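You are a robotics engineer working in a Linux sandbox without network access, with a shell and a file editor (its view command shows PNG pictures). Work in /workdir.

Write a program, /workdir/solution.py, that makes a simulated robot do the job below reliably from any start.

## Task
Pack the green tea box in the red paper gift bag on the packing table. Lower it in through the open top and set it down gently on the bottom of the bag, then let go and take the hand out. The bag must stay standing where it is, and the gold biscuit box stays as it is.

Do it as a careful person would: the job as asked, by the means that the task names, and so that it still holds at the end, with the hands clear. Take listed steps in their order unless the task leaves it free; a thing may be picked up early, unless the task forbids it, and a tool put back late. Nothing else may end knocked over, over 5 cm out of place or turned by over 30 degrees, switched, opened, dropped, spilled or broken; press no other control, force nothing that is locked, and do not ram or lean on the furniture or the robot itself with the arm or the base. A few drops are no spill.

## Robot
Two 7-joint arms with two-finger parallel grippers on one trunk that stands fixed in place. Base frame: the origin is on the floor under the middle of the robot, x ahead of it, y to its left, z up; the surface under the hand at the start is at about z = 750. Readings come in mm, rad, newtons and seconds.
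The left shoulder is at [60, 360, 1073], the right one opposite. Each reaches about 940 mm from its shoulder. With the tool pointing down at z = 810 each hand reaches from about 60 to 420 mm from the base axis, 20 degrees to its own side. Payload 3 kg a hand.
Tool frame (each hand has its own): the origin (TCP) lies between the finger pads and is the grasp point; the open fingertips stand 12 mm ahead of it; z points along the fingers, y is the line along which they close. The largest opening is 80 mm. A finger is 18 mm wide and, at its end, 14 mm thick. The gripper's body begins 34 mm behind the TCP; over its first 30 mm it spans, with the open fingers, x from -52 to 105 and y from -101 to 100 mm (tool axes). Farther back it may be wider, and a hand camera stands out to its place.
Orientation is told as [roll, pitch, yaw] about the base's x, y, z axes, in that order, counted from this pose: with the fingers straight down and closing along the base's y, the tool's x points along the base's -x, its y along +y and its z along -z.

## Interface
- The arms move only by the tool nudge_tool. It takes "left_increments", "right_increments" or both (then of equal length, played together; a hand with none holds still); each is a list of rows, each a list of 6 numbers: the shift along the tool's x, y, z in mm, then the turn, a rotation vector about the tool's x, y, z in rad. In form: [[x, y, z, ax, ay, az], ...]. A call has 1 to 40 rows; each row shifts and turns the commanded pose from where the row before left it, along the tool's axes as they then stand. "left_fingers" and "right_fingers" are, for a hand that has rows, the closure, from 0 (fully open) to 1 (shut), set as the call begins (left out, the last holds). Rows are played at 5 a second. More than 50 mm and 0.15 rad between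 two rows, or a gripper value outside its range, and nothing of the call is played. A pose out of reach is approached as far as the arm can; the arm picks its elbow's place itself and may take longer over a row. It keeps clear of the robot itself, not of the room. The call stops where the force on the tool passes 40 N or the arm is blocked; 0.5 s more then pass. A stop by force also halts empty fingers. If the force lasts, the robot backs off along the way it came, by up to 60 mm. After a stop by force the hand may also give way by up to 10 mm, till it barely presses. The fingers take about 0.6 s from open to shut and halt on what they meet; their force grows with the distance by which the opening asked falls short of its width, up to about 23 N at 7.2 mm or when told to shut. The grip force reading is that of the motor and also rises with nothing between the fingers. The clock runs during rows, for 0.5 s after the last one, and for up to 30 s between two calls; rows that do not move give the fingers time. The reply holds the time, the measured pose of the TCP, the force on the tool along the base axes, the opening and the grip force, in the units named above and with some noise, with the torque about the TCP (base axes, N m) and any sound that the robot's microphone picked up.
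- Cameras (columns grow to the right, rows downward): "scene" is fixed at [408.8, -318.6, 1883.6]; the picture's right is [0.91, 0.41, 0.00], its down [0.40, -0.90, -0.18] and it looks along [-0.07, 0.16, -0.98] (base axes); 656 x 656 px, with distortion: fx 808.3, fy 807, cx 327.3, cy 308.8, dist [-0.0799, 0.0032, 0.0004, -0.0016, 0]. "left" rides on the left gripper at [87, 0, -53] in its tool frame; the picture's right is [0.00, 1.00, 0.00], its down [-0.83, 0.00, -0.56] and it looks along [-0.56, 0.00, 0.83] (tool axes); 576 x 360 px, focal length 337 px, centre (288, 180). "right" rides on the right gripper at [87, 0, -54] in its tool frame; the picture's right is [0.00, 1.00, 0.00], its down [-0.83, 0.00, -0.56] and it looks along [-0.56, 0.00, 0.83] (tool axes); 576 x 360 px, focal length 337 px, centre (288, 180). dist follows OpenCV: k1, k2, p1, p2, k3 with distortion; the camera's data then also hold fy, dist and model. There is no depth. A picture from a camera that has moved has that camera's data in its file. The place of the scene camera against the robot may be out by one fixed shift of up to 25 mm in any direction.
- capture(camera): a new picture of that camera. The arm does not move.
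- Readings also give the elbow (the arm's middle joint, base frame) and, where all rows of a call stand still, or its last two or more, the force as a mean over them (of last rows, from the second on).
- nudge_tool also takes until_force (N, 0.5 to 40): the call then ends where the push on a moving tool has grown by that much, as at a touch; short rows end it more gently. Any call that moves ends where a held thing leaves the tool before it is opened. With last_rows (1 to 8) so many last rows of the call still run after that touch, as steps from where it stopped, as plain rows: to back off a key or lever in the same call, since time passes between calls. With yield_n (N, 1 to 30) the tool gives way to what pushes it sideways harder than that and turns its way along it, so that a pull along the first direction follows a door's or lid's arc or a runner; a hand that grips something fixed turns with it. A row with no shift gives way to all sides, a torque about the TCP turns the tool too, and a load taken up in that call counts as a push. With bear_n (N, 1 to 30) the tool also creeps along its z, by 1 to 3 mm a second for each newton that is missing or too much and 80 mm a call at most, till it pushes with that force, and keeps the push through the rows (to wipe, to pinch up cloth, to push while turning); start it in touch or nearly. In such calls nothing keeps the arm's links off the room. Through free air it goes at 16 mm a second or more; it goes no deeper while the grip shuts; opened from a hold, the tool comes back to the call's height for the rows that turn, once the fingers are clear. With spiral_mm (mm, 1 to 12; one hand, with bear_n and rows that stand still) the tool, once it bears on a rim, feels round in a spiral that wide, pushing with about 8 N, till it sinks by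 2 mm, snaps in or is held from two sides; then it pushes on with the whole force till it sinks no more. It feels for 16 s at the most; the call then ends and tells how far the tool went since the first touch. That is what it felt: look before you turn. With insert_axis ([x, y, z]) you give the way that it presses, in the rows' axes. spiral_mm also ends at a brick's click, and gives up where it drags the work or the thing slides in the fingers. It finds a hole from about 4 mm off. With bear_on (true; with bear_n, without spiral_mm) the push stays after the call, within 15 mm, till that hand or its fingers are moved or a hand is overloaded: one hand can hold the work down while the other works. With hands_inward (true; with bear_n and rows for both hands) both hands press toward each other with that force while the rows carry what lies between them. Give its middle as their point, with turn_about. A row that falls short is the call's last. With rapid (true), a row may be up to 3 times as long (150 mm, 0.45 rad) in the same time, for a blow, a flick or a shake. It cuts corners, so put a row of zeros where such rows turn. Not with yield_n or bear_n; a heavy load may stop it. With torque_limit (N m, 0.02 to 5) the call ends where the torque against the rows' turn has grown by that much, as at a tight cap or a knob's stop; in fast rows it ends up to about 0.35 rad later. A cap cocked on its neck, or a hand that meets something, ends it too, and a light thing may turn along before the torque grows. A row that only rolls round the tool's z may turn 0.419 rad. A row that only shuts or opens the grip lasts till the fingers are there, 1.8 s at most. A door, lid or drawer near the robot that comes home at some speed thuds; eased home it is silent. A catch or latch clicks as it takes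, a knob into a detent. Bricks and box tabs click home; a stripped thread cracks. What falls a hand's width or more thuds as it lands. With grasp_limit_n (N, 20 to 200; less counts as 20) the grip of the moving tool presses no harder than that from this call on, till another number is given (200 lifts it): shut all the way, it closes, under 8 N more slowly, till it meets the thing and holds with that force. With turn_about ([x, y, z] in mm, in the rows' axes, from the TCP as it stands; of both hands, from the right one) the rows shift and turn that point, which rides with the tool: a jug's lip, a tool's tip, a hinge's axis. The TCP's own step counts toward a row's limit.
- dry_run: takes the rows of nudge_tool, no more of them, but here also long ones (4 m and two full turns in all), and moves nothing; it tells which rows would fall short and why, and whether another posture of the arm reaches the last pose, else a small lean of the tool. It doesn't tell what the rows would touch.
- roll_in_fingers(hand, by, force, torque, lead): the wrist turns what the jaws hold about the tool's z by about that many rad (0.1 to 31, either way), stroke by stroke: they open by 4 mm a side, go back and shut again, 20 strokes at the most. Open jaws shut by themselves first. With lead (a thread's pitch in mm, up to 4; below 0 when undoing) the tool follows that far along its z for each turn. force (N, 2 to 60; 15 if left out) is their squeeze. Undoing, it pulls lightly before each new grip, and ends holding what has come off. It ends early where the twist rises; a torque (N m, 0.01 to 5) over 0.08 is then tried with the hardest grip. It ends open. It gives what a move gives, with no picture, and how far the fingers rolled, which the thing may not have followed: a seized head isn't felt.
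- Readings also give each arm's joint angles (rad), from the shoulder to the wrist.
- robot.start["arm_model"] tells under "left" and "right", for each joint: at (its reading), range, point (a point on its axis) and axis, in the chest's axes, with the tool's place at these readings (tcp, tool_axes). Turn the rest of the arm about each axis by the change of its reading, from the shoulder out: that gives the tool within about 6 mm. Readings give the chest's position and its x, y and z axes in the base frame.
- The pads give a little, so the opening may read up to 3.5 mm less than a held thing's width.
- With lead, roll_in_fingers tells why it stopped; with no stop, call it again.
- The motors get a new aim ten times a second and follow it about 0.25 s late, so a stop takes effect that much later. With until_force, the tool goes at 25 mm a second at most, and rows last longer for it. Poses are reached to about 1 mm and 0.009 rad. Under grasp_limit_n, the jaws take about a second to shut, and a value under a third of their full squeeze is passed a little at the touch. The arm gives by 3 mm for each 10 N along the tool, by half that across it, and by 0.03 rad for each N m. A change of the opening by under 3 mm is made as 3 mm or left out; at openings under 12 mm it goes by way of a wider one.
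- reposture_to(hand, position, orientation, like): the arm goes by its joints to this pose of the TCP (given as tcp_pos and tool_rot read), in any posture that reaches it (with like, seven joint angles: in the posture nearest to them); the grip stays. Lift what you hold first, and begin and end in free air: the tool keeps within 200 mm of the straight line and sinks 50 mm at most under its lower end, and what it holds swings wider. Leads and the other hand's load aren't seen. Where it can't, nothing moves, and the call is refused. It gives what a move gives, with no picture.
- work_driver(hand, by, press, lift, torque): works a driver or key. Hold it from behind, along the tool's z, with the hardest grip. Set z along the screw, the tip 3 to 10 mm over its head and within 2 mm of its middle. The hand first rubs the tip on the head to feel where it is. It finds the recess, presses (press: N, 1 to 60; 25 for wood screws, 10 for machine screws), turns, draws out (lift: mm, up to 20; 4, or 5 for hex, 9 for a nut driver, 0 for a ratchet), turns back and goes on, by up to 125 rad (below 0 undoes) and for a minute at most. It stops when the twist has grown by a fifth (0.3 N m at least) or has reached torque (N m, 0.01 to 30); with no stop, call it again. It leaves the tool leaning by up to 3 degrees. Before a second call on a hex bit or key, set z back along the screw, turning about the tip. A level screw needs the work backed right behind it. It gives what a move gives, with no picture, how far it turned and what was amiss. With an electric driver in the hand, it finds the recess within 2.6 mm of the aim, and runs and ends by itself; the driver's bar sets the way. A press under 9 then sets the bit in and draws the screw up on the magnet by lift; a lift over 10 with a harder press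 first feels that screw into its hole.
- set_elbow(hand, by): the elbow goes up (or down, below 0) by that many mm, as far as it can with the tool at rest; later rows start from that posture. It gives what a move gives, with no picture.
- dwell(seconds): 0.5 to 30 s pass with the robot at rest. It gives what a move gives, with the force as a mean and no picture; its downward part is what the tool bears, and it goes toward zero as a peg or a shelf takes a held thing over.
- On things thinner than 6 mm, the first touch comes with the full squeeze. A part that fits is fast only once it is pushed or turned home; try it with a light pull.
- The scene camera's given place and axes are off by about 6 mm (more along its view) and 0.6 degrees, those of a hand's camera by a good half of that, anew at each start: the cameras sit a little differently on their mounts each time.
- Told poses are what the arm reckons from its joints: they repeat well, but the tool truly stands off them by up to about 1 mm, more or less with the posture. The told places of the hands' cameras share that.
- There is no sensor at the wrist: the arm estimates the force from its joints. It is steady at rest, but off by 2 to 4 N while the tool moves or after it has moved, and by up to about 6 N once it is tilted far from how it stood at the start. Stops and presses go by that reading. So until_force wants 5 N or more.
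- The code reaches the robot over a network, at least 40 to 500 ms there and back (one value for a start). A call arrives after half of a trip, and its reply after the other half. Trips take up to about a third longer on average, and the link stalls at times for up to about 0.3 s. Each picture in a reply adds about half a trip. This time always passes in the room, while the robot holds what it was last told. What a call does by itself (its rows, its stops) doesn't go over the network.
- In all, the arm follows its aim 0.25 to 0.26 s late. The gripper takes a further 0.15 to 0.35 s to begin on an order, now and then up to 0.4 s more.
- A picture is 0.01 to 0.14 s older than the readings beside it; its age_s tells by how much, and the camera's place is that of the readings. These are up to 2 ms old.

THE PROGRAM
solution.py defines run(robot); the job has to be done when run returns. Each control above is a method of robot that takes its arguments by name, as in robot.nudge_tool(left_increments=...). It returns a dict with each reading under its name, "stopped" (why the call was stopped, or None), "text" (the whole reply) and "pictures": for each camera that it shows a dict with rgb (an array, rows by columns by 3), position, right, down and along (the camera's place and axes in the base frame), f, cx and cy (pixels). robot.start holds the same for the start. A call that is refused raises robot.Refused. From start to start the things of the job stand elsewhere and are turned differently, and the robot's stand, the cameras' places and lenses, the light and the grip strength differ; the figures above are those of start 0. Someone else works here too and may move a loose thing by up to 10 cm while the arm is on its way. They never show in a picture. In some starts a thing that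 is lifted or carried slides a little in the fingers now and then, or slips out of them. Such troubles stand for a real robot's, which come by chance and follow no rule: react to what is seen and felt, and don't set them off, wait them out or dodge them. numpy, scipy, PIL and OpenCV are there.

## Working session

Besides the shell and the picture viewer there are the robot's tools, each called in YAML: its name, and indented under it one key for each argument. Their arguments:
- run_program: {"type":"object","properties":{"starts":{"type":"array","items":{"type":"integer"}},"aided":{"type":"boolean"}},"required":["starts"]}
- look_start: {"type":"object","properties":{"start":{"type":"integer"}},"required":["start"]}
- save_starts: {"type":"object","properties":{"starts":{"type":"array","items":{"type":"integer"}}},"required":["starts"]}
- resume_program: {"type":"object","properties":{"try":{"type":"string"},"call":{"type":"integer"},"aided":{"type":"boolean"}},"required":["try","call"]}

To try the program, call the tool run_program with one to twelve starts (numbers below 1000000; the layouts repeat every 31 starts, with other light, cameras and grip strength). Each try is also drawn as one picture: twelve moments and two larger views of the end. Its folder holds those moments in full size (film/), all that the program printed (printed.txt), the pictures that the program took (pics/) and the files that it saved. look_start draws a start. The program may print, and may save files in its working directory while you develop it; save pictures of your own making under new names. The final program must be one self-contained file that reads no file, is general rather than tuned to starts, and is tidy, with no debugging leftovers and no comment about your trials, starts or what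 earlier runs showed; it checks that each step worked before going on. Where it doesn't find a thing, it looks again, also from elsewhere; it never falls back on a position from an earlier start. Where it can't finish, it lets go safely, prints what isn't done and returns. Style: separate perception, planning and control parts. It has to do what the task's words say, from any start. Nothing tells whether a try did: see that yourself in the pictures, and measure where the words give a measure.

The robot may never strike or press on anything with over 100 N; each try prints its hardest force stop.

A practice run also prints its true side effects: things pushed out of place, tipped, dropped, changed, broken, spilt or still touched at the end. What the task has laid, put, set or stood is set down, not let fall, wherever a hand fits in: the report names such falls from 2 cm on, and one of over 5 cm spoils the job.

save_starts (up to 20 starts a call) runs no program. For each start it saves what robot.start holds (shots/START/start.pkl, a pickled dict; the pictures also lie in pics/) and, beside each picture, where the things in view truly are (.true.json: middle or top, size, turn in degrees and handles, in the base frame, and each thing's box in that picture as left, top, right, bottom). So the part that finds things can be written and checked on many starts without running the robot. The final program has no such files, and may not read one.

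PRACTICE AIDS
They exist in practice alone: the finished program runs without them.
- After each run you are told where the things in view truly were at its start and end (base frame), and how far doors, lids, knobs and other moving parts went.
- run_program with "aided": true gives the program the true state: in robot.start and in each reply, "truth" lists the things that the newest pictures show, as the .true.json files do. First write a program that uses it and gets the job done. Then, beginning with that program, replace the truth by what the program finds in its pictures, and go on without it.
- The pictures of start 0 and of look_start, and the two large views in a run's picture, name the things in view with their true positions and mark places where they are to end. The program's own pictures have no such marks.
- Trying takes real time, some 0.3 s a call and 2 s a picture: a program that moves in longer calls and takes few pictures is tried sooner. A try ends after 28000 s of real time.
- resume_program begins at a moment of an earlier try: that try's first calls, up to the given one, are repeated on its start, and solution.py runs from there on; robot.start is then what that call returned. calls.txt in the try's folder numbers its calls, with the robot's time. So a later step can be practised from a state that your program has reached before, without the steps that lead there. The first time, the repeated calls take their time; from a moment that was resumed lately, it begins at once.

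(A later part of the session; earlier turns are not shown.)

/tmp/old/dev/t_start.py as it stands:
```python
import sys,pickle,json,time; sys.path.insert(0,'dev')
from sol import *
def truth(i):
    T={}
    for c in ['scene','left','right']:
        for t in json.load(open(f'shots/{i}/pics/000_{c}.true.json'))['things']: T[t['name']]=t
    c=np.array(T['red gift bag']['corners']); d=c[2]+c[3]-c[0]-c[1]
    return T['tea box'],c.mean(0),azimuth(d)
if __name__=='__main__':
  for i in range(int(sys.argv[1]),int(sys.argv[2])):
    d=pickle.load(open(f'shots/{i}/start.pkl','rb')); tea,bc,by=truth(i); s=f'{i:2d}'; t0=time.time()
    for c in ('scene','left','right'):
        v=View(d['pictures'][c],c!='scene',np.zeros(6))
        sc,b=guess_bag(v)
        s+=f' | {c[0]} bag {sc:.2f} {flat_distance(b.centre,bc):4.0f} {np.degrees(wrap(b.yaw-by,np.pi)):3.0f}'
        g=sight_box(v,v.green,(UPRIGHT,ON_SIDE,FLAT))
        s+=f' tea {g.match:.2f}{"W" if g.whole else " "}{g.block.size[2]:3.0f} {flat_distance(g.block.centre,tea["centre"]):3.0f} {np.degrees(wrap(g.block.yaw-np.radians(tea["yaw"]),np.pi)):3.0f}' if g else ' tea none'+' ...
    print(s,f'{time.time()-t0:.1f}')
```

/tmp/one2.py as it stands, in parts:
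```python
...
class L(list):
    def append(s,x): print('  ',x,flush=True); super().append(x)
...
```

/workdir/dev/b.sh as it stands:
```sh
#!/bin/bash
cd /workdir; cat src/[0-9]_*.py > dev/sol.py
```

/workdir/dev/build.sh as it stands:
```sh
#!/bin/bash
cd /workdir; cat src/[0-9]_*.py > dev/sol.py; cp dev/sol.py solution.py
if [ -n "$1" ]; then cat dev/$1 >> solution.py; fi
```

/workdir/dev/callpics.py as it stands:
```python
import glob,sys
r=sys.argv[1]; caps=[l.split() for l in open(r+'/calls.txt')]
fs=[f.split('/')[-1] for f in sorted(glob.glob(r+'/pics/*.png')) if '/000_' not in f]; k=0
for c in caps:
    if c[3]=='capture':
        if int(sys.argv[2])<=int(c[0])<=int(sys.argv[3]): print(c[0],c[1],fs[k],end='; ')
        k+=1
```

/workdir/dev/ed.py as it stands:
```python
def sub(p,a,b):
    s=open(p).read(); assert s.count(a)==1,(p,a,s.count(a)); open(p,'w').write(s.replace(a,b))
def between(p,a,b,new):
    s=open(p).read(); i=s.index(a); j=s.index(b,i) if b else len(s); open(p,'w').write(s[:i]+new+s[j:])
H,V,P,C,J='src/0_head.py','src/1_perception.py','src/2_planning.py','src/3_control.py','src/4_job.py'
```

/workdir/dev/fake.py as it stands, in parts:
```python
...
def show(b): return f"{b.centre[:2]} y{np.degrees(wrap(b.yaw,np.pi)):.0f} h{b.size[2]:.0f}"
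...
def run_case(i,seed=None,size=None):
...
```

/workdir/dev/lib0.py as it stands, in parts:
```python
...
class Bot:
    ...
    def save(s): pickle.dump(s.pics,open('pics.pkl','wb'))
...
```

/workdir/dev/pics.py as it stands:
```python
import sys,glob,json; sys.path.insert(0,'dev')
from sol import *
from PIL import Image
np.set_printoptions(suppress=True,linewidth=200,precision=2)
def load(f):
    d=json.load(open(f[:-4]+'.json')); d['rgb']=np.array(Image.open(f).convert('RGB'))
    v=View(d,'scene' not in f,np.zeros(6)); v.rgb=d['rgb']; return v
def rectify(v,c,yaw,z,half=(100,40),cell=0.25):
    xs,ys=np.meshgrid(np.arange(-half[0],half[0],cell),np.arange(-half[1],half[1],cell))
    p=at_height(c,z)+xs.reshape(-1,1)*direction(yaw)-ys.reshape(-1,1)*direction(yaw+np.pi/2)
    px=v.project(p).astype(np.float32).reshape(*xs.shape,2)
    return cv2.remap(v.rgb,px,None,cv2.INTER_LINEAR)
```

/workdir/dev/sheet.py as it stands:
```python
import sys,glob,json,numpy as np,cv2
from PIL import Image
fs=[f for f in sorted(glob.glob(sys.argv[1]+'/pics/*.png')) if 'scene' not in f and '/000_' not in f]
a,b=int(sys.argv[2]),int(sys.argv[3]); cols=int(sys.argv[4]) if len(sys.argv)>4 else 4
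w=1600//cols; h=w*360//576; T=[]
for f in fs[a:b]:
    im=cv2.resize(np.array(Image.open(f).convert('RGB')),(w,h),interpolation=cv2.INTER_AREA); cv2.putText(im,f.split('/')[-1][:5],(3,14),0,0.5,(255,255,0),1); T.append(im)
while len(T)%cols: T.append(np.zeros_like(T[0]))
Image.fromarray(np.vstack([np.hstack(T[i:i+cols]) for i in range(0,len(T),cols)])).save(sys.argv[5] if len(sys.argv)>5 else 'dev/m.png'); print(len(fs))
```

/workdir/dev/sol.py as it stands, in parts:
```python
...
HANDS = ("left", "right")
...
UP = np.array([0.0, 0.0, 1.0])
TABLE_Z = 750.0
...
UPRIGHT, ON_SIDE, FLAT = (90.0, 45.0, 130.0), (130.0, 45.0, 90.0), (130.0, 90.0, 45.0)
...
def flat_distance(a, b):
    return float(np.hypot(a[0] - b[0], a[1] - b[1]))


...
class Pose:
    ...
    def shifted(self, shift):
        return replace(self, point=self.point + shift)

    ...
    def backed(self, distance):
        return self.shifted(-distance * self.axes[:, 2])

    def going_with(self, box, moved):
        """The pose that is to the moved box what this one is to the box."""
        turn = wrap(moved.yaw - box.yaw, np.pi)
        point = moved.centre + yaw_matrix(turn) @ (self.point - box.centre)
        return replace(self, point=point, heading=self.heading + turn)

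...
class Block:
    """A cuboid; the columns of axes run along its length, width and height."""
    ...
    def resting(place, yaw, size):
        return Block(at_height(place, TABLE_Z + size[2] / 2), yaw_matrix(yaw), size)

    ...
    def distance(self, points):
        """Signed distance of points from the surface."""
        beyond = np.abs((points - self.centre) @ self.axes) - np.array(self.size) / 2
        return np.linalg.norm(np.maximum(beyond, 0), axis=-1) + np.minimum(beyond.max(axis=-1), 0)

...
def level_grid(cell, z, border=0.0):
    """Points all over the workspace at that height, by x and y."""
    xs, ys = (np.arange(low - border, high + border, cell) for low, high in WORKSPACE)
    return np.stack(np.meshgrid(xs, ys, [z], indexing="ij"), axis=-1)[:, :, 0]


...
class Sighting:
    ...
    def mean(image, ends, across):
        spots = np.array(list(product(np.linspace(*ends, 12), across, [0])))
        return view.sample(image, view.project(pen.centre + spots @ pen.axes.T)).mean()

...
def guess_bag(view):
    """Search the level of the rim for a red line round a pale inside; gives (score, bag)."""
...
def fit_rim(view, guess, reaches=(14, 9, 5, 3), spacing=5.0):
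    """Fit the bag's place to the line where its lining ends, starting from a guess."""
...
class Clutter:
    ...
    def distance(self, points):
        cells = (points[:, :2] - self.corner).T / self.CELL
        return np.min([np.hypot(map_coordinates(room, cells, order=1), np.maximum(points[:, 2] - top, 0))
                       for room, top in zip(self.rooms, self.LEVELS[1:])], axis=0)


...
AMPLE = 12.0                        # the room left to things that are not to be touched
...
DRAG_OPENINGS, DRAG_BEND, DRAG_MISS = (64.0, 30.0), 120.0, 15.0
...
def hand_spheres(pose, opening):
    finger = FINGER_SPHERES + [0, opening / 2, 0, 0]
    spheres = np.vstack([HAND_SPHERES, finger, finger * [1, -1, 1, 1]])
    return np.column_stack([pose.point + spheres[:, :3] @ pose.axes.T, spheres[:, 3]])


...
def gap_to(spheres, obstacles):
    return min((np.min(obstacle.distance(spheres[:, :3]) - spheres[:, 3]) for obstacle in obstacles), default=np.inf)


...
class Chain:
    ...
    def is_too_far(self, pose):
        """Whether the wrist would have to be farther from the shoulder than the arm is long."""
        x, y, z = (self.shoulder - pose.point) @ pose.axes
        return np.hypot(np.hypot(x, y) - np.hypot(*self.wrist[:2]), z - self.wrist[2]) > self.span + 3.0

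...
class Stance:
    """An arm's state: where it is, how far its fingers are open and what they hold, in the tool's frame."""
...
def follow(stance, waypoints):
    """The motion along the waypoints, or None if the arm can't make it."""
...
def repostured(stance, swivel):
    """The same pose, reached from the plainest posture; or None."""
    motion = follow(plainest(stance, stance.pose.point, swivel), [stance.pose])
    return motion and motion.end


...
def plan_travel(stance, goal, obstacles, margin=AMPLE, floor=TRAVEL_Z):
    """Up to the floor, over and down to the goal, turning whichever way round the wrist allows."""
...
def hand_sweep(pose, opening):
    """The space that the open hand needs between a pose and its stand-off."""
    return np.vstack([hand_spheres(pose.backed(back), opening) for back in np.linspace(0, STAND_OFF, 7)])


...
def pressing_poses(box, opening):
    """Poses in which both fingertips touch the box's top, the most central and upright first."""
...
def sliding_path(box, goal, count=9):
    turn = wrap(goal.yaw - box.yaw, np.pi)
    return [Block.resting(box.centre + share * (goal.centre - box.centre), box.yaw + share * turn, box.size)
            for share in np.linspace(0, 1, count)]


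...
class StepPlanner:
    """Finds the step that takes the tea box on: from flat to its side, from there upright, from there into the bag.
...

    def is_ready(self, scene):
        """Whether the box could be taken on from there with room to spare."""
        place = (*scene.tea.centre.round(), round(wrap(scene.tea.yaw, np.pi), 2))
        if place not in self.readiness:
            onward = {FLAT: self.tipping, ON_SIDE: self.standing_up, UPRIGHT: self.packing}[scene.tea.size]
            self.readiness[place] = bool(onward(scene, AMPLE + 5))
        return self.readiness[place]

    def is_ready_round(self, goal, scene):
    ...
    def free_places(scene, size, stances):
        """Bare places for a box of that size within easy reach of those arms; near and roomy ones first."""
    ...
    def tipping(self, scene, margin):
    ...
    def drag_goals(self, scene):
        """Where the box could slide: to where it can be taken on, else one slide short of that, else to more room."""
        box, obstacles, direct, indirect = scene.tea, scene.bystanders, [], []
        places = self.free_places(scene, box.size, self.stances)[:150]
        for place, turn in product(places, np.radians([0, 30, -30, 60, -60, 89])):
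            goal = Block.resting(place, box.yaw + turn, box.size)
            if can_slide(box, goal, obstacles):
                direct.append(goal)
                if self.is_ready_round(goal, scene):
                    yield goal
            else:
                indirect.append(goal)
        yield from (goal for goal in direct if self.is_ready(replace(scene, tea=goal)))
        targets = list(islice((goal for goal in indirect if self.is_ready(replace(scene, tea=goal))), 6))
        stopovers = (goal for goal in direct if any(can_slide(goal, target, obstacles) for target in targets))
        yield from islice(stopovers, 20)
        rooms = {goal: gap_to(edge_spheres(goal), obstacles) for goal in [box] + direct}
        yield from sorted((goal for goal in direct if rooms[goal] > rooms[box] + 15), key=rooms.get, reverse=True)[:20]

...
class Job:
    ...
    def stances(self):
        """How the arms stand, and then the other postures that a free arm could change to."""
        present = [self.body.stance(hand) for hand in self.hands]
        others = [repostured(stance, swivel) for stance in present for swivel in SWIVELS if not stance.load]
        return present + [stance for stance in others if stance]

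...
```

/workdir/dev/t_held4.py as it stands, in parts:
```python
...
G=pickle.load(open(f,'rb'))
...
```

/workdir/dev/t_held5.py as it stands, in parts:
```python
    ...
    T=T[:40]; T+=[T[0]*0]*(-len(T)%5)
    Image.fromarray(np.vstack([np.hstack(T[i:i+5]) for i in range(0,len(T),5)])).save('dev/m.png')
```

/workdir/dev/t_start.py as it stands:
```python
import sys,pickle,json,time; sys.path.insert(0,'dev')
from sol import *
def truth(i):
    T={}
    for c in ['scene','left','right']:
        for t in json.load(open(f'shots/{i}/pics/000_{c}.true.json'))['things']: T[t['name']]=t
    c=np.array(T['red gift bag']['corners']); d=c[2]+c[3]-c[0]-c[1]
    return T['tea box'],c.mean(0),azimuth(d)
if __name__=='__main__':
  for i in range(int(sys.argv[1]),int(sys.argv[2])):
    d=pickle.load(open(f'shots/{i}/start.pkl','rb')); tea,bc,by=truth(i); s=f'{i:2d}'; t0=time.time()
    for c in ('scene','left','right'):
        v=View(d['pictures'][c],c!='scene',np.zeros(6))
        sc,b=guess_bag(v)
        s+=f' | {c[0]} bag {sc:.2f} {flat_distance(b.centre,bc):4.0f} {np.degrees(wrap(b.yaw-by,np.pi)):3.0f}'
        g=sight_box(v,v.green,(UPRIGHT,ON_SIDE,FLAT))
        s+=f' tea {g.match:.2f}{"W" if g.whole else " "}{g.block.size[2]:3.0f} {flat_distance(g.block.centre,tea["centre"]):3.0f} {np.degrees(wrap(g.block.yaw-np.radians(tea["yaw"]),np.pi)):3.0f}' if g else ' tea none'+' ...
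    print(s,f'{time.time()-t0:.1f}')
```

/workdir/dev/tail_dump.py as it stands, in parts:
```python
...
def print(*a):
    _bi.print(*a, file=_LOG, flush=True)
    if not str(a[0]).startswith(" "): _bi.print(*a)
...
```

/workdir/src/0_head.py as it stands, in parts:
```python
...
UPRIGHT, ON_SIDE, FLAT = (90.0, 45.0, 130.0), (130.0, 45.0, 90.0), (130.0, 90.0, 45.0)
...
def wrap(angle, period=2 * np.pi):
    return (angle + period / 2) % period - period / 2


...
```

```bash
cd /workdir && cat > /tmp/one4.py <<'E'
import sys,time; sys.path.insert(0,'/workdir/dev')
import fake,sol,numpy as np,cv2
from sol import *
from collections import Counter
from PIL import Image
np.set_printoptions(precision=0)
f=sol.StepPlanner.next_step; T=[]
class Done(Exception): pass
def draw(self,sc,G,r):
    im=np.full((450,500,3),255,np.uint8); P=lambda p:(int(250-(p[1]-150)/2.4),int(440-p[0]/2.4))
    g=level_grid(10.,TABLE_Z).reshape(-1,3)
    for p in g[sc.clutter.distance(g)<1]: cv2.circle(im,P(p),2,(200,200,200),-1)
    for b,c in [(x,(150,150,255)) for x in G]+[(sc.bag.block,(255,0,0)),(sc.gold,(200,160,0)),(sc.tea,(0,140,0))]+[(p,(0,0,0)) for p in self.stances[0].chain.pillars]+([(r.after,(255,0,255))] if isinstance(r,Drag) else []):
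        cv2.polylines(im,[cv2.convexHull(np.array([P(p) for p in b.corners]))],True,c,1)
    T.append(im)
def g(self,sc):
    r=f(self,sc); G=list(islice(self.drag_goals(sc),40)); draw(self,sc,G[:40],r)
    if r: return r
    st=self.stances; tea=sc.tea; print(fake.show(tea),len(G),len(st))
    for margin in (1,-8):
      pr=[(o,p) for o in DRAG_OPENINGS for p in pressing_poses(tea,o) if not all(s.chain.is_too_far(p) for s in st) and gap_to(hand_sweep(p,o),sc.bystanders)>margin]
      C=Counter()
      for o,p in pr[:80]:
        for gl in G[:12]:
            way=[p.going_with(tea,b) for b in sliding_path(tea,gl)]; way=[p.backed(85),*way,way[-1].shifted(85*UP)]
            if gap_to(np.vstack([hand_spheres(q,o) for q in way]),sc.bystanders)<margin: C['hand']+=1; continue
            for h in HANDS:
                S=[replace(s,opening=o) for s in st if s.chain.hand==h and not any(map(s.chain.is_too_far,way))]
                if not S: C[h[0]+'far']+=1; continue
                ch=S[0].chain; tr=repostured(Stance(ch,way[0],ch.rest),0.0)
                if not tr: C[h[0]+'trial0']+=1; continue
                if not follow(tr,way[1:]): C[h[0]+'trial1']+=1; continue
                A=[a for a in (plan_travel(s,way[0],sc.everything,margin) for s in S) if a]
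                C[h[0]+('stroke' if A else 'appr')]+=1
      print(margin,len(pr),dict(C))
    raise Done
sol.StepPlanner.next_step=g
for i,s in ((7,1),(25,1),(10,2)):
    try: fake.run_case(i,s,fake.FLAT)
    except Done: pass
T+=[T[0]*0]*(-len(T)%3); Image.fromarray(np.vstack([np.hstack(T[i:i+3]) for i in range(0,len(T),3)])).save('dev/m.png')
E
timeout 400 python /tmp/one4.py | cut -c1-250
```

```text
[312. 125.] y83 h45 0 8
1 226 {}
-8 301 {}
[312. 275.] y-79 h45 0 8
1 285 {}
-8 353 {}
[731. 207.] y4 h45 0 8
1 327 {}
-8 341 {}
```

View /workdir/dev/m.png

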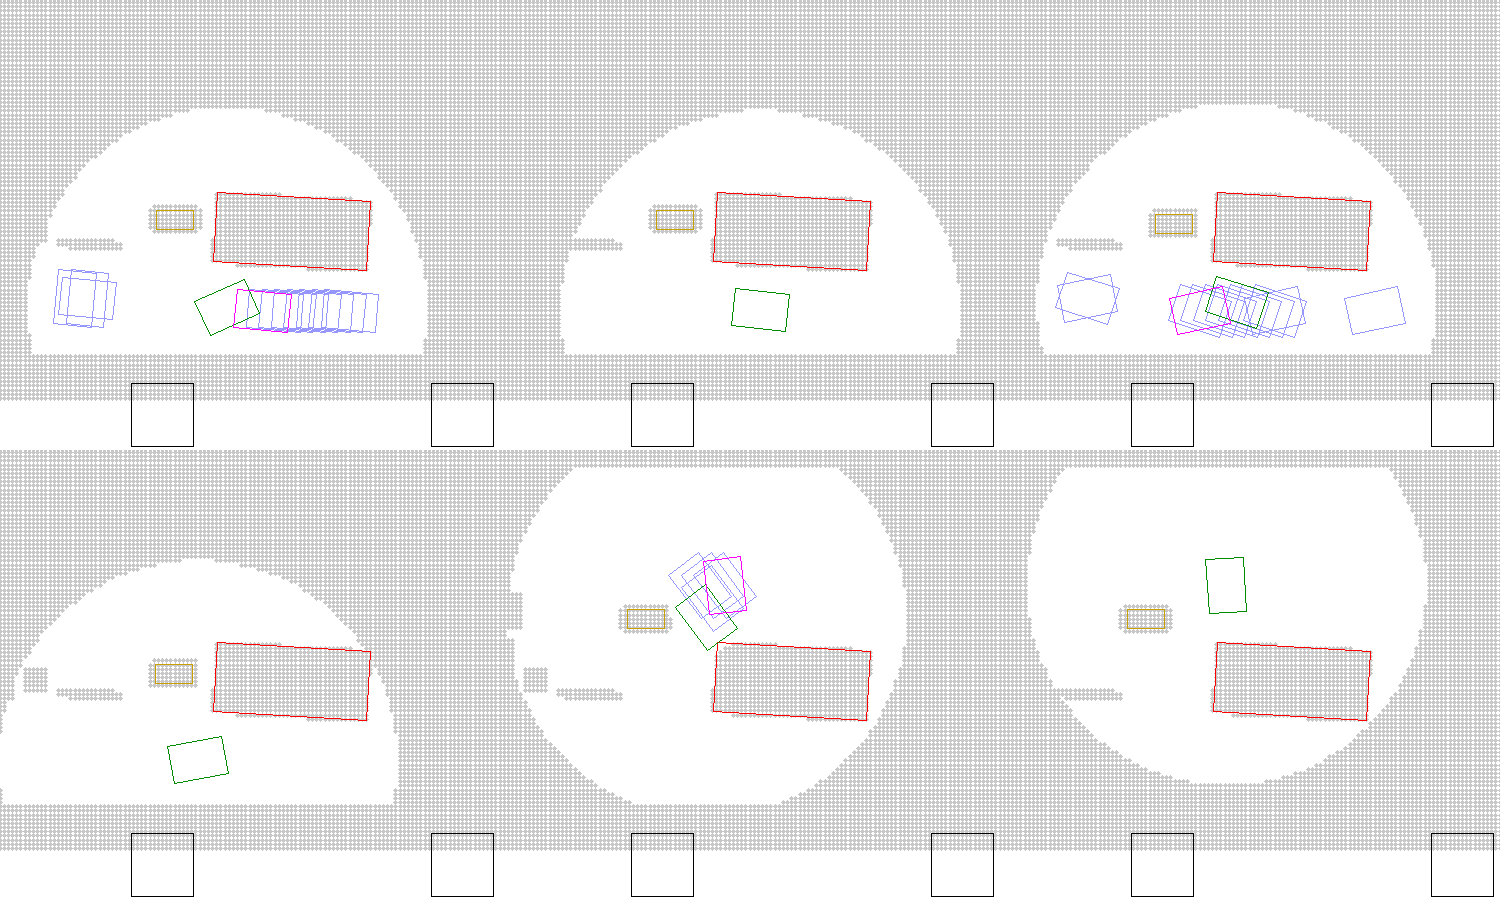

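```bash
cd /workdir && cat > /tmp/one5.py <<'E'
import sys,time; sys.path.insert(0,'/workdir/dev')
import fake,sol,numpy as np,cv2
from sol import *
np.set_printoptions(precision=0)
f=sol.StepPlanner.next_step
class Done(Exception): pass
def g(self,sc):
    r=f(self,sc)
    if r: return r
    pl=self.free_places(sc,FLAT,self.stances); print(fake.show(sc.tea),len(pl),'max dist of 150',max(flat_distance(p,sc.tea.centre) for p in pl[:150]))
    for m in (17,12,6):
        out=[]
        for k,p in enumerate(pl[:220]):
            ys=[y for y in range(-90,90,30) if self.tipping(replace(sc,tea=Block.resting(p,np.radians(y),FLAT)),m)]
            if ys: out.append(f"{k}:{p[0]:.0f},{p[1]:.0f}{ys}")
        print(m,len(out),' '.join(out[:14]))
    raise Done
sol.StepPlanner.next_step=g
for i,s in ((7,1),(10,2)):
    try: fake.run_case(i,s,fake.FLAT)
    except Done: pass
E
timeout 550 python /tmp/one5.py | cut -c1-450
```

```text
[312. 125.] y83 h45 38 max dist of 150 395.9158547665316
17 0 
12 0 
6 5 15:310,-90[0] 17:310,-120[0] 19:310,-150[0] 20:310,-180[0] 28:370,-210[30]
[731. 207.] y4 h45 38 max dist of 150 396.19726521112244
17 0 
12 0 
6 0 
```

```bash
cd /workdir && python - <<'E'
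import sys; sys.path.insert(0,'dev')
from ed import *
sub(P,'''    def is_ready(self, scene):
        """Whether the box could be taken on from there with room to spare."""
        place = (*scene.tea.centre.round(), round(wrap(scene.tea.yaw, np.pi), 2))
        if place not in self.readiness:
            onward = {FLAT: self.tipping, ON_SIDE: self.standing_up, UPRIGHT: self.packing}[scene.tea.size]
            self.readiness[place] = bool(onward(scene, AMPLE + 5))
        return self.readiness[place]
''','''    def is_ready(self, scene, margin=AMPLE + 5):
        """Whether the box could be taken on from there with that much room."""
        case = (*scene.tea.centre.round(), round(wrap(scene.tea.yaw, np.pi), 2), margin)
        if case not in self.readiness:
            onward = {FLAT: self.tipping, ON_SIDE: self.standing_up, UPRIGHT: self.packing}[scene.tea.size]
            self.readiness[case] = bool(onward(scene, margin))
        return self.readiness[case]
''')
sub(P,'''        yield from islice(stopovers, 20)
''','''        yield from islice(stopovers, 20)
        yield from (goal for goal in direct if self.is_ready(replace(scene, tea=goal), AMPLE / 3))
''')
E
bash dev/b.sh; (timeout 250 python dev/fake.py 7,25 1 f & timeout 250 python dev/fake.py 10, 2 f 2>/dev/null; timeout 200 python dev/fake.py 10-11 2 f; wait) | cut -c1-400
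```

```text
 7 [318. 205.] y-65 h45: Drag r g19 3s ln15 [310. -90.] y-5 h45 | Tip l g12 1s | rep2.3 | Move l ln0 o0 w70 g29 8s | (up20 d145) | Move r ln-55 o45 w70 g20 12s | (up150 d62) | Pack l ln22 o28 w70 g30 0s | OK 24s
25 [330. 182.] y72 h45: Drag r g18 2s ln-30 [310. -90.] y12 h45 | Tip l g15 1s | rep2.3 | Move l ln0 o0 w70 g41 2s | (up20 d204) | Move r ln-45 o45 w70 g41 2s | (up20 d139) | Pack r ln22 o28 w70 g51 1s | OK 9s
10 [654. 255.] y37 h45: Drag l g3 28s ln-30 [730. 210.] y7 h45 | rep0.9 | Setback: no arm finds a way to take the box into the bag. | Setback: no arm finds a way to take the box into the bag. | Not done: the tea box is not packed in the bag. 37s
```

```bash
cd /workdir && bash dev/build.sh && awk 'length>120{print FILENAME": "FNR": "length}' src/*.py; python -m pyflakes solution.py 2>/dev/null; python - <<'E'
import re,collections
s=open('solution.py').read(); c=collections.Counter(re.findall(r'\b[A-Za-z_]\w+\b',s))
names=set(re.findall(r'(?:def|class) (\w+)',s))|set(re.findall(r'\b[A-Z_]{3,}\b',s))|set(re.findall(r'self\.(\w+)',s))|set(w for l in s.split('\n') if l.startswith('from ') for w in re.findall(r'\w+',l.split('import')[1]))
print([n for n in names if c[n]<2])
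E
```

```text
['RETR_EXTERNAL', 'ZYX', 'MORPH_TOPHAT', 'CHAIN_APPROX_NONE']
```

run_program:
  starts: [212,213,214,215,216,217,218,219,220,221,222,223]

```text
start 212: the program ran to its end; ended at 76 s after 25 calls; force stops 0; side effects: none; picture: runs/068_start212/film.png
truly, at the start (base frame, mm): tea box middle [331.0, -70.0, 815.0], turned -90.0 degrees; red gift bag middle [501.0, -350.0, 883.0]; red cord middle [437.0, -346.0, 1009.0]
truly, at the end (base frame, mm): tea box middle [494.0, -294.0, 816.0], turned -8.0 degrees; red gift bag middle [503.0, -350.0, 883.0]; red cord middle [438.0, -346.0, 1009.0]
The tea box is packed in the bag.

start 213: the program ran to its end; ended at 1487 s after 545 calls; force stops 1, the hardest at 40 N; side effects: none; picture: runs/068_start213/film.png
truly, at the start (base frame, mm): tea box middle [314.0, -120.0, 815.0], turned -90.0 degrees; red gift bag middle [501.0, -400.0, 883.0]; red cord middle [437.0, -396.0, 1009.0]
truly, at the end (base frame, mm): tea box middle [486.0, -454.0, 816.0], turned 2.0 degrees; red gift bag middle [501.0, -400.0, 883.0]; red cord middle [437.0, -396.0, 1009.0]; biscuit box middle [466.0, -120.0, 815.0], turned -88.0 degrees; marker pen middle [465.0, 80.0, 759.0], turned -86.0 degrees
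Setback: the load slipped out of the fingers.
Setback: the load slipped out of the fingers.
Setback: the load slipped out of the fingers.
Setback: the load slipped out of the fingers.
Setback: the load slipped out of the fingers.
Setback: the load slipped out of the fingers.
Setback: the load slipped out of the fingers.
Setback: the load slipped out of the fingers.
The tea box is packed in the bag.

start 214: the program ran to its end; ended at 75 s after 25 calls; force stops 0; side effects: none; picture: runs/068_start214/film.png
truly, at the start (base frame, mm): tea box middle [538.0, 642.0, 815.0], turned -83.0 degrees; red gift bag middle [501.0, 250.0, 883.0]; red cord middle [437.0, 254.0, 1009.0]; red cord middle [582.0, 245.0, 928.0]
truly, at the end (base frame, mm): tea box middle [486.0, 198.0, 816.0], turned -178.0 degrees; red gift bag middle [502.0, 250.0, 883.0]; red cord middle [438.0, 254.0, 1010.0]; red cord middle [583.0, 246.0, 928.0]
The tea box is packed in the bag.

start 215: the program ran to its end; ended at 141 s after 48 calls; force stops 0; side effects: none; picture: runs/068_start215/film.png
truly, at the start (base frame, mm): tea box middle [593.0, -32.0, 815.0], turned 65.0 degrees; red gift bag middle [501.0, -350.0, 883.0]; red cord middle [437.0, -346.0, 1009.0]
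truly, at the end (base frame, mm): tea box middle [492.0, -291.0, 816.0], turned 172.0 degrees; red gift bag middle [501.0, -350.0, 883.0]; red cord middle [437.0, -346.0, 1009.0]; biscuit box middle [496.0, -70.0, 815.0], turned -90.0 degrees; red cord middle [582.0, -355.0, 928.0]; marker pen middle [465.0, 130.0, 759.0], turned -86.0 degrees
Setback: the load slipped out of the fingers.
The tea box is packed in the bag.

start 216: the program ran to its end; ended at 120 s after 42 calls; force stops 0; side effects: none; picture: runs/068_start216/film.png
truly, at the start (base frame, mm): tea box middle [524.0, -60.0, 815.0], turned -26.0 degrees; red gift bag middle [501.0, -350.0, 883.0]; red cord middle [437.0, -346.0, 1009.0]
truly, at the end (base frame, mm): tea box middle [493.0, -292.0, 816.0], turned 172.0 degrees; red gift bag middle [502.0, -350.0, 883.0]; red cord middle [437.0, -346.0, 1009.0]
The tea box is packed in the bag.

start 217: the program ran to its end; ended at 243 s after 99 calls; force stops 0; side effects: gift bag was pushed out of place; picture: runs/068_start217/film.png
truly, at the start (base frame, mm): tea box middle [333.0, -70.0, 815.0], turned -90.0 degrees; red gift bag middle [501.0, -350.0, 883.0]; red cord middle [437.0, -346.0, 1009.0]
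truly, at the end (base frame, mm): tea box middle [568.0, -321.0, 816.0], turned -31.0 degrees; red gift bag middle [557.0, -373.0, 883.0]; red cord middle [498.0, -345.0, 1010.0]; biscuit box middle [483.0, -70.0, 815.0], turned -90.0 degrees; marker pen middle [465.0, 130.0, 759.0], turned -86.0 degrees
Setback: the load slipped out of the fingers.
Setback: the load slipped out of the fingers.
Setback: there is no room to put the box down.
The tea box is packed in the bag.
Not done: the bag does not stand where it stood.

start 218: the program ran to its end; ended at 117 s after 31 calls; force stops 0; side effects: none; picture: runs/068_start218/film.png
truly, at the start (base frame, mm): tea box middle [813.0, 361.0, 815.0], turned -135.0 degrees; red gift bag middle [743.0, 35.0, 883.0]
truly, at the end (base frame, mm): tea box middle [697.0, 13.0, 816.0], turned -44.0 degrees; red gift bag middle [744.0, 34.0, 883.0]; red cord middle [701.0, 83.0, 1010.0]
The tea box is packed in the bag.

start 219: the program ran to its end; ended at 134 s after 44 calls; force stops 0; side effects: none; picture: runs/068_start219/film.png
truly, at the start (base frame, mm): tea box middle [479.0, -167.0, 815.0], turned -75.0 degrees; red gift bag middle [501.0, -400.0, 883.0]; red cord middle [437.0, -396.0, 1009.0]
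truly, at the end (base frame, mm): tea box middle [492.0, -345.0, 816.0], turned 172.0 degrees; red gift bag middle [501.0, -400.0, 883.0]; red cord middle [437.0, -397.0, 1009.0]
The tea box is packed in the bag.

start 220: the program ran to its end; ended at 80 s after 24 calls; force stops 0; side effects: none; picture: runs/068_start220/film.png
truly, at the start (base frame, mm): tea box middle [629.0, 339.0, 815.0], turned -142.0 degrees; red gift bag middle [501.0, -50.0, 883.0]; red cord middle [437.0, -46.0, 1009.0]
truly, at the end (base frame, mm): tea box middle [491.0, 3.0, 816.0], turned 171.0 degrees; red gift bag middle [503.0, -50.0, 883.0]; red cord middle [438.0, -46.0, 1009.0]
The tea box is packed in the bag.

start 221: the program ran to its end; ended at 75 s after 23 calls; force stops 0; side effects: none; picture: runs/068_start221/film.png
truly, at the start (base frame, mm): tea box middle [454.0, -18.0, 815.0], turned -41.0 degrees; red gift bag middle [501.0, -350.0, 883.0]; red cord middle [437.0, -346.0, 1009.0]
truly, at the end (base frame, mm): tea box middle [488.0, -292.0, 816.0], turned -8.0 degrees; red gift bag middle [501.0, -350.0, 883.0]; red cord middle [437.0, -346.0, 1009.0]
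The tea box is packed in the bag.

start 222: the program ran to its end; ended at 86 s after 27 calls; force stops 0; side effects: none; picture: runs/068_start222/film.png
truly, at the start (base frame, mm): tea box middle [559.0, 332.0, 815.0], turned 30.0 degrees; red gift bag middle [501.0, -50.0, 883.0]; red cord middle [437.0, -46.0, 1009.0]
truly, at the end (base frame, mm): tea box middle [486.0, 5.0, 816.0], turned 172.0 degrees; red gift bag middle [501.0, -50.0, 883.0]; red cord middle [437.0, -47.0, 1009.0]
The tea box is packed in the bag.

start 223: the program ran to its end; ended at 148 s after 50 calls; force stops 0; side effects: none; picture: runs/068_start223/film.png
truly, at the start (base frame, mm): tea box middle [746.0, 35.0, 815.0], turned 151.0 degrees; red gift bag middle [501.0, -350.0, 883.0]; red cord middle [437.0, -346.0, 1009.0]; red cord middle [582.0, -355.0, 928.0]
truly, at the end (base frame, mm): tea box middle [490.0, -296.0, 816.0], turned -8.0 degrees; red gift bag middle [502.0, -350.0, 883.0]; red cord middle [438.0, -346.0, 1009.0]; red cord middle [583.0, -355.0, 928.0]
The tea box is packed in the bag.
```

```bash
cd /workdir; cp -r src dev/src_v17; cp solution.py dev/solution_final_v17.py; python dev/sheet.py runs/068_start217 0 40 5; python dev/callpics.py runs/068_start217 0 200; ls runs/068_start217/film
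```

```text
31
2 6.4 003_right.png; 5 14.0 007_right.png; 7 16.6 009_right.png; 10 24.0 013_right.png; 12 28.5 015_right.png; 18 40.4 023_right.png; 20 44.5 026_right.png; 22 47.1 028_right.png; 27 62.2 035_right.png; 29 66.5 038_right.png; 36 83.5 048_right.png; 38 87.6 050_right.png; 40 90.0 053_right.png; 42 96.2 056_right.png; 44 99.6 058_right.png; 46 103.1 061_right.png; 48 106.5 063_right.png; 50 110.0 066_right.png; 52 113.5 068_right.png; 55 123.6 073_left.png; 57 127.9 075_left.png; 60 137.1 079_left.png; 69 156.4 090_right.png; 72 162.8 094_right.png; 75 169.0 097_right.png; 78 177.7 101_right.png; 80 182.2 103_right.png; 86 200.3 111_right.png; 94 234.9 121_right.png; 95 235.6 122_scene.png; 97 240.3 124_right.png; 99 242.5 126_right.png; 00_0s.png
01_24s.png
02_36s.png
03_60s.png
04_78s.png
05_90s.png
06_110s.png
07_124s.png
08_154s.png
09_189s.png
10_215s.png
11_243s.png
```

View /workdir/dev/m.png

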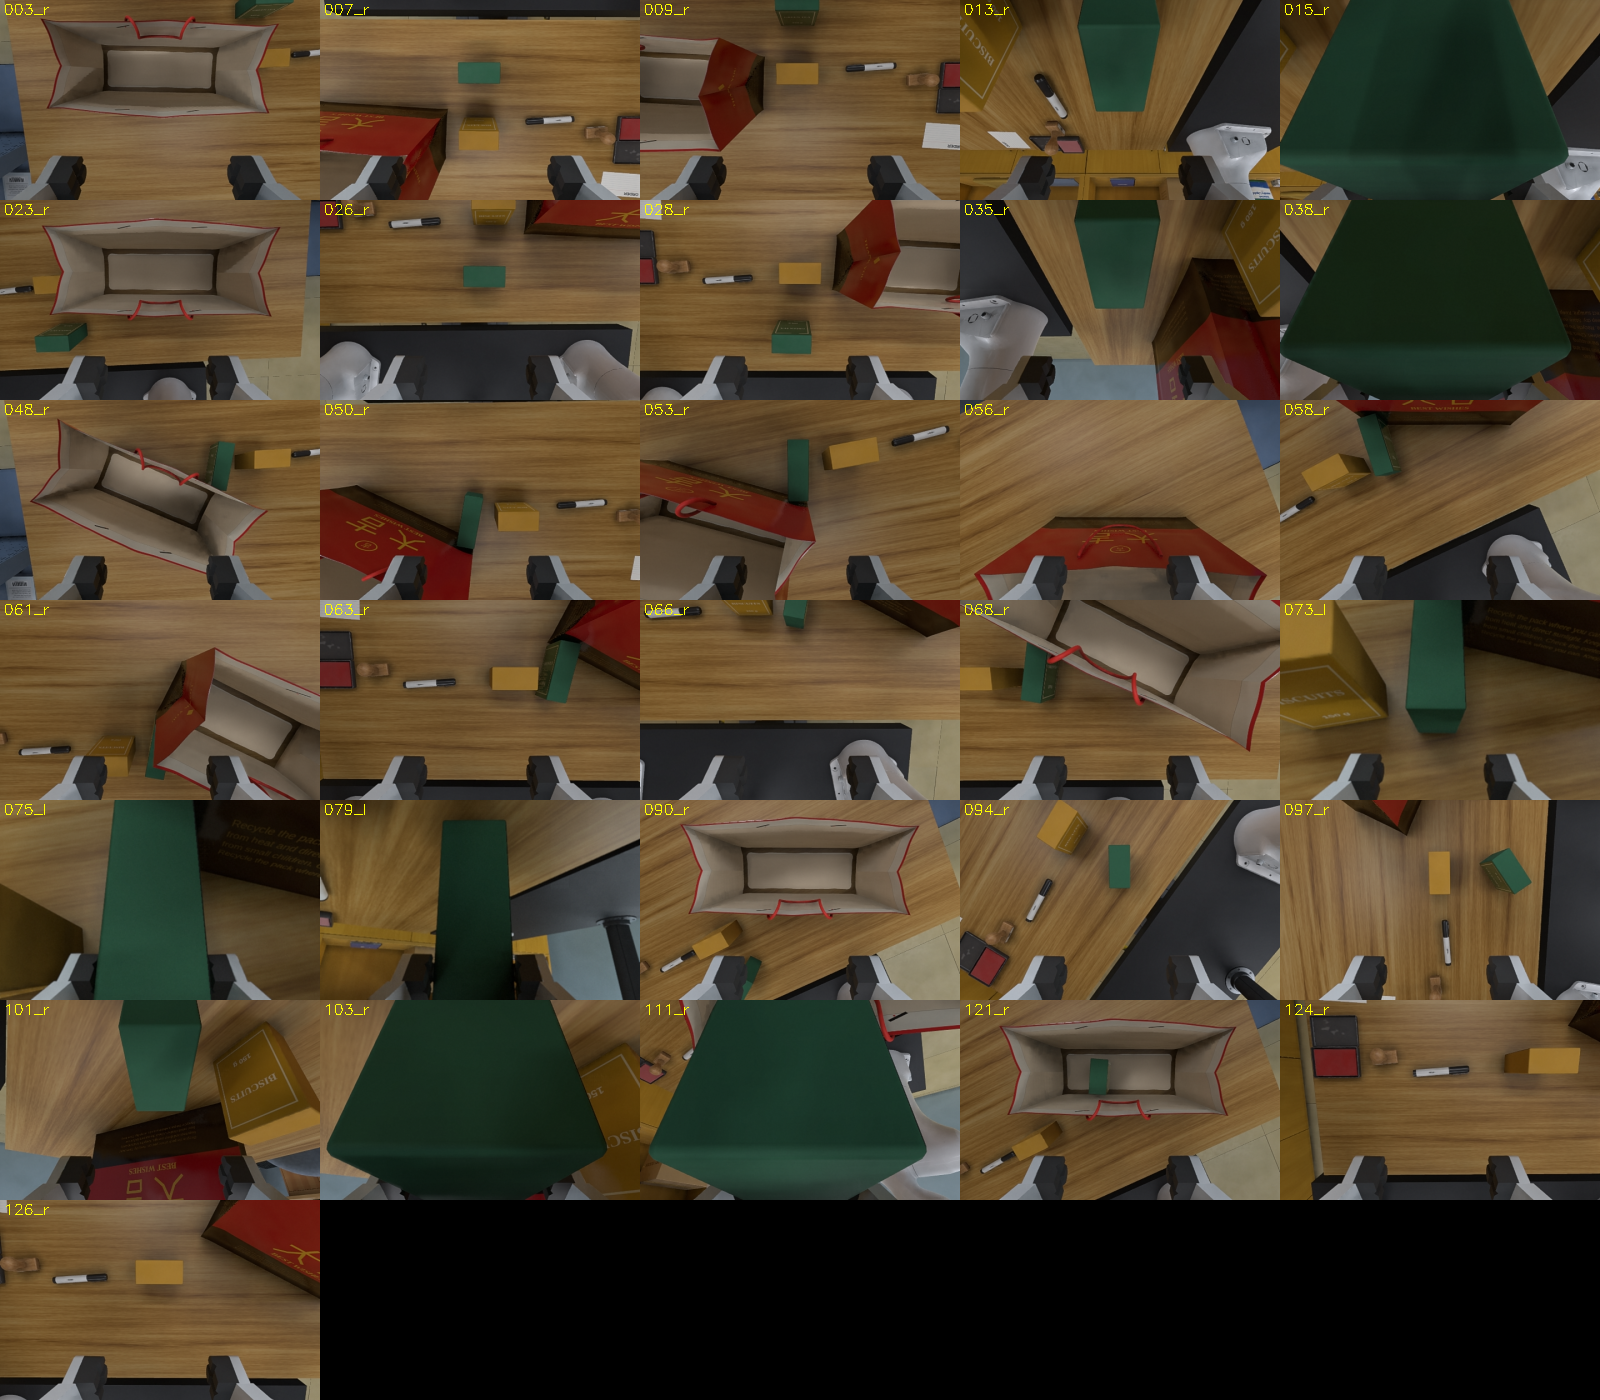

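View /workdir/runs/068_start217/film.png

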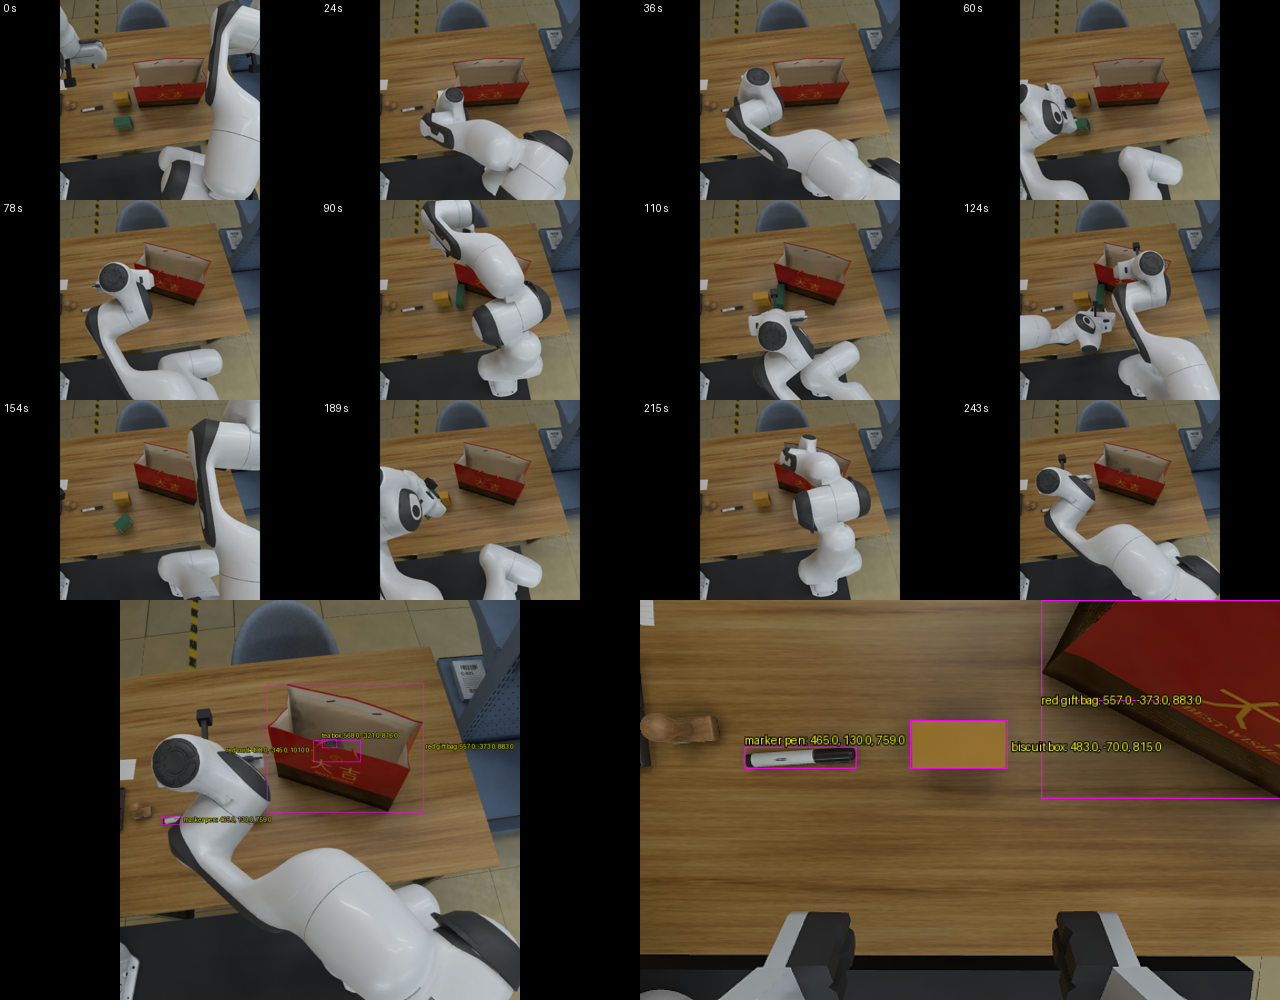

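```bash
cd /workdir && cat > dev/t_bagmove.py <<'E'
import sys,glob,json; sys.path.insert(0,'dev')
from pics import *
def work(r):
    n=open(r+'/printed.txt').read().count('slipped')
    if not n: return r,0,None
    js=[j for j in sorted(glob.glob(r+'/pics/*.json')) if 'scene' not in j and '/000_' not in j and 'true' not in j]
    def first(js):
        for j in js:
            d=json.load(open(j))
            if not 1290<d['position'][2]<1400: continue
            v=load(j[:-5]+'.png')
            if v.paper.mean()<0.1: continue
            f=fit_rim(v,guess_bag(v)[1])
            if f.match>.6 and f.length>600: return f.bag
    a,b=first(js),first(js[::-1])
    return r,n,a and b and (flat_distance(a.centre,b.centre),np.degrees(abs(wrap(a.yaw-b.yaw,np.pi))))
if __name__=='__main__':
    from multiprocessing import Pool
    R=Pool(2).map(work,[r for r in sorted(glob.glob('runs/0*')) if glob.glob(r+'/printed.txt')])
    S=[x for x in R if x[2]]; print(len(R),'tries',len(S),'with slips',sum(x[1] for x in S),'slips')
    for r,n,d in S:
        if d[0]>12: print(r,n,np.round(d))
E
time python dev/t_bagmove.py
```

```text
273 tries 87 with slips 224 slips
runs/031_start32 2 [20.  5.]
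runs/039_start11 1 [17.  1.]
runs/040_start15 1 [13.  0.]
runs/042_start115 1 [39.  8.]
runs/058_start131 1 [13.  0.]
runs/068_start215 1 [13.  0.]
runs/068_start217 2 [59. 23.]
real	1m44.397s
user	3m18.102s
sys	0m1.707s
```

```bash
cd /workdir && cmp solution.py dev/solution_final_v17.py && echo SAME && python3 -m py_compile solution.py && echo COMPILES && wc -l solution.py && grep -nE "open\(|pickle|truth|np\.load|imread|imwrite|\.save\(" solution.py; grep -niE "start [0-9]|trial|earlier run|debug|TODO" solution.py; ls
```

```text
SAME
COMPILES
1980 solution.py
1301:            trial = repostured(Stance(chain, way[0], chain.rest), 0.0)
1302:            for stance in stances if trial and follow(trial, way[1:]) else ():
__pycache__
dev
pics
runs
shots
solution.py
src
start0
```

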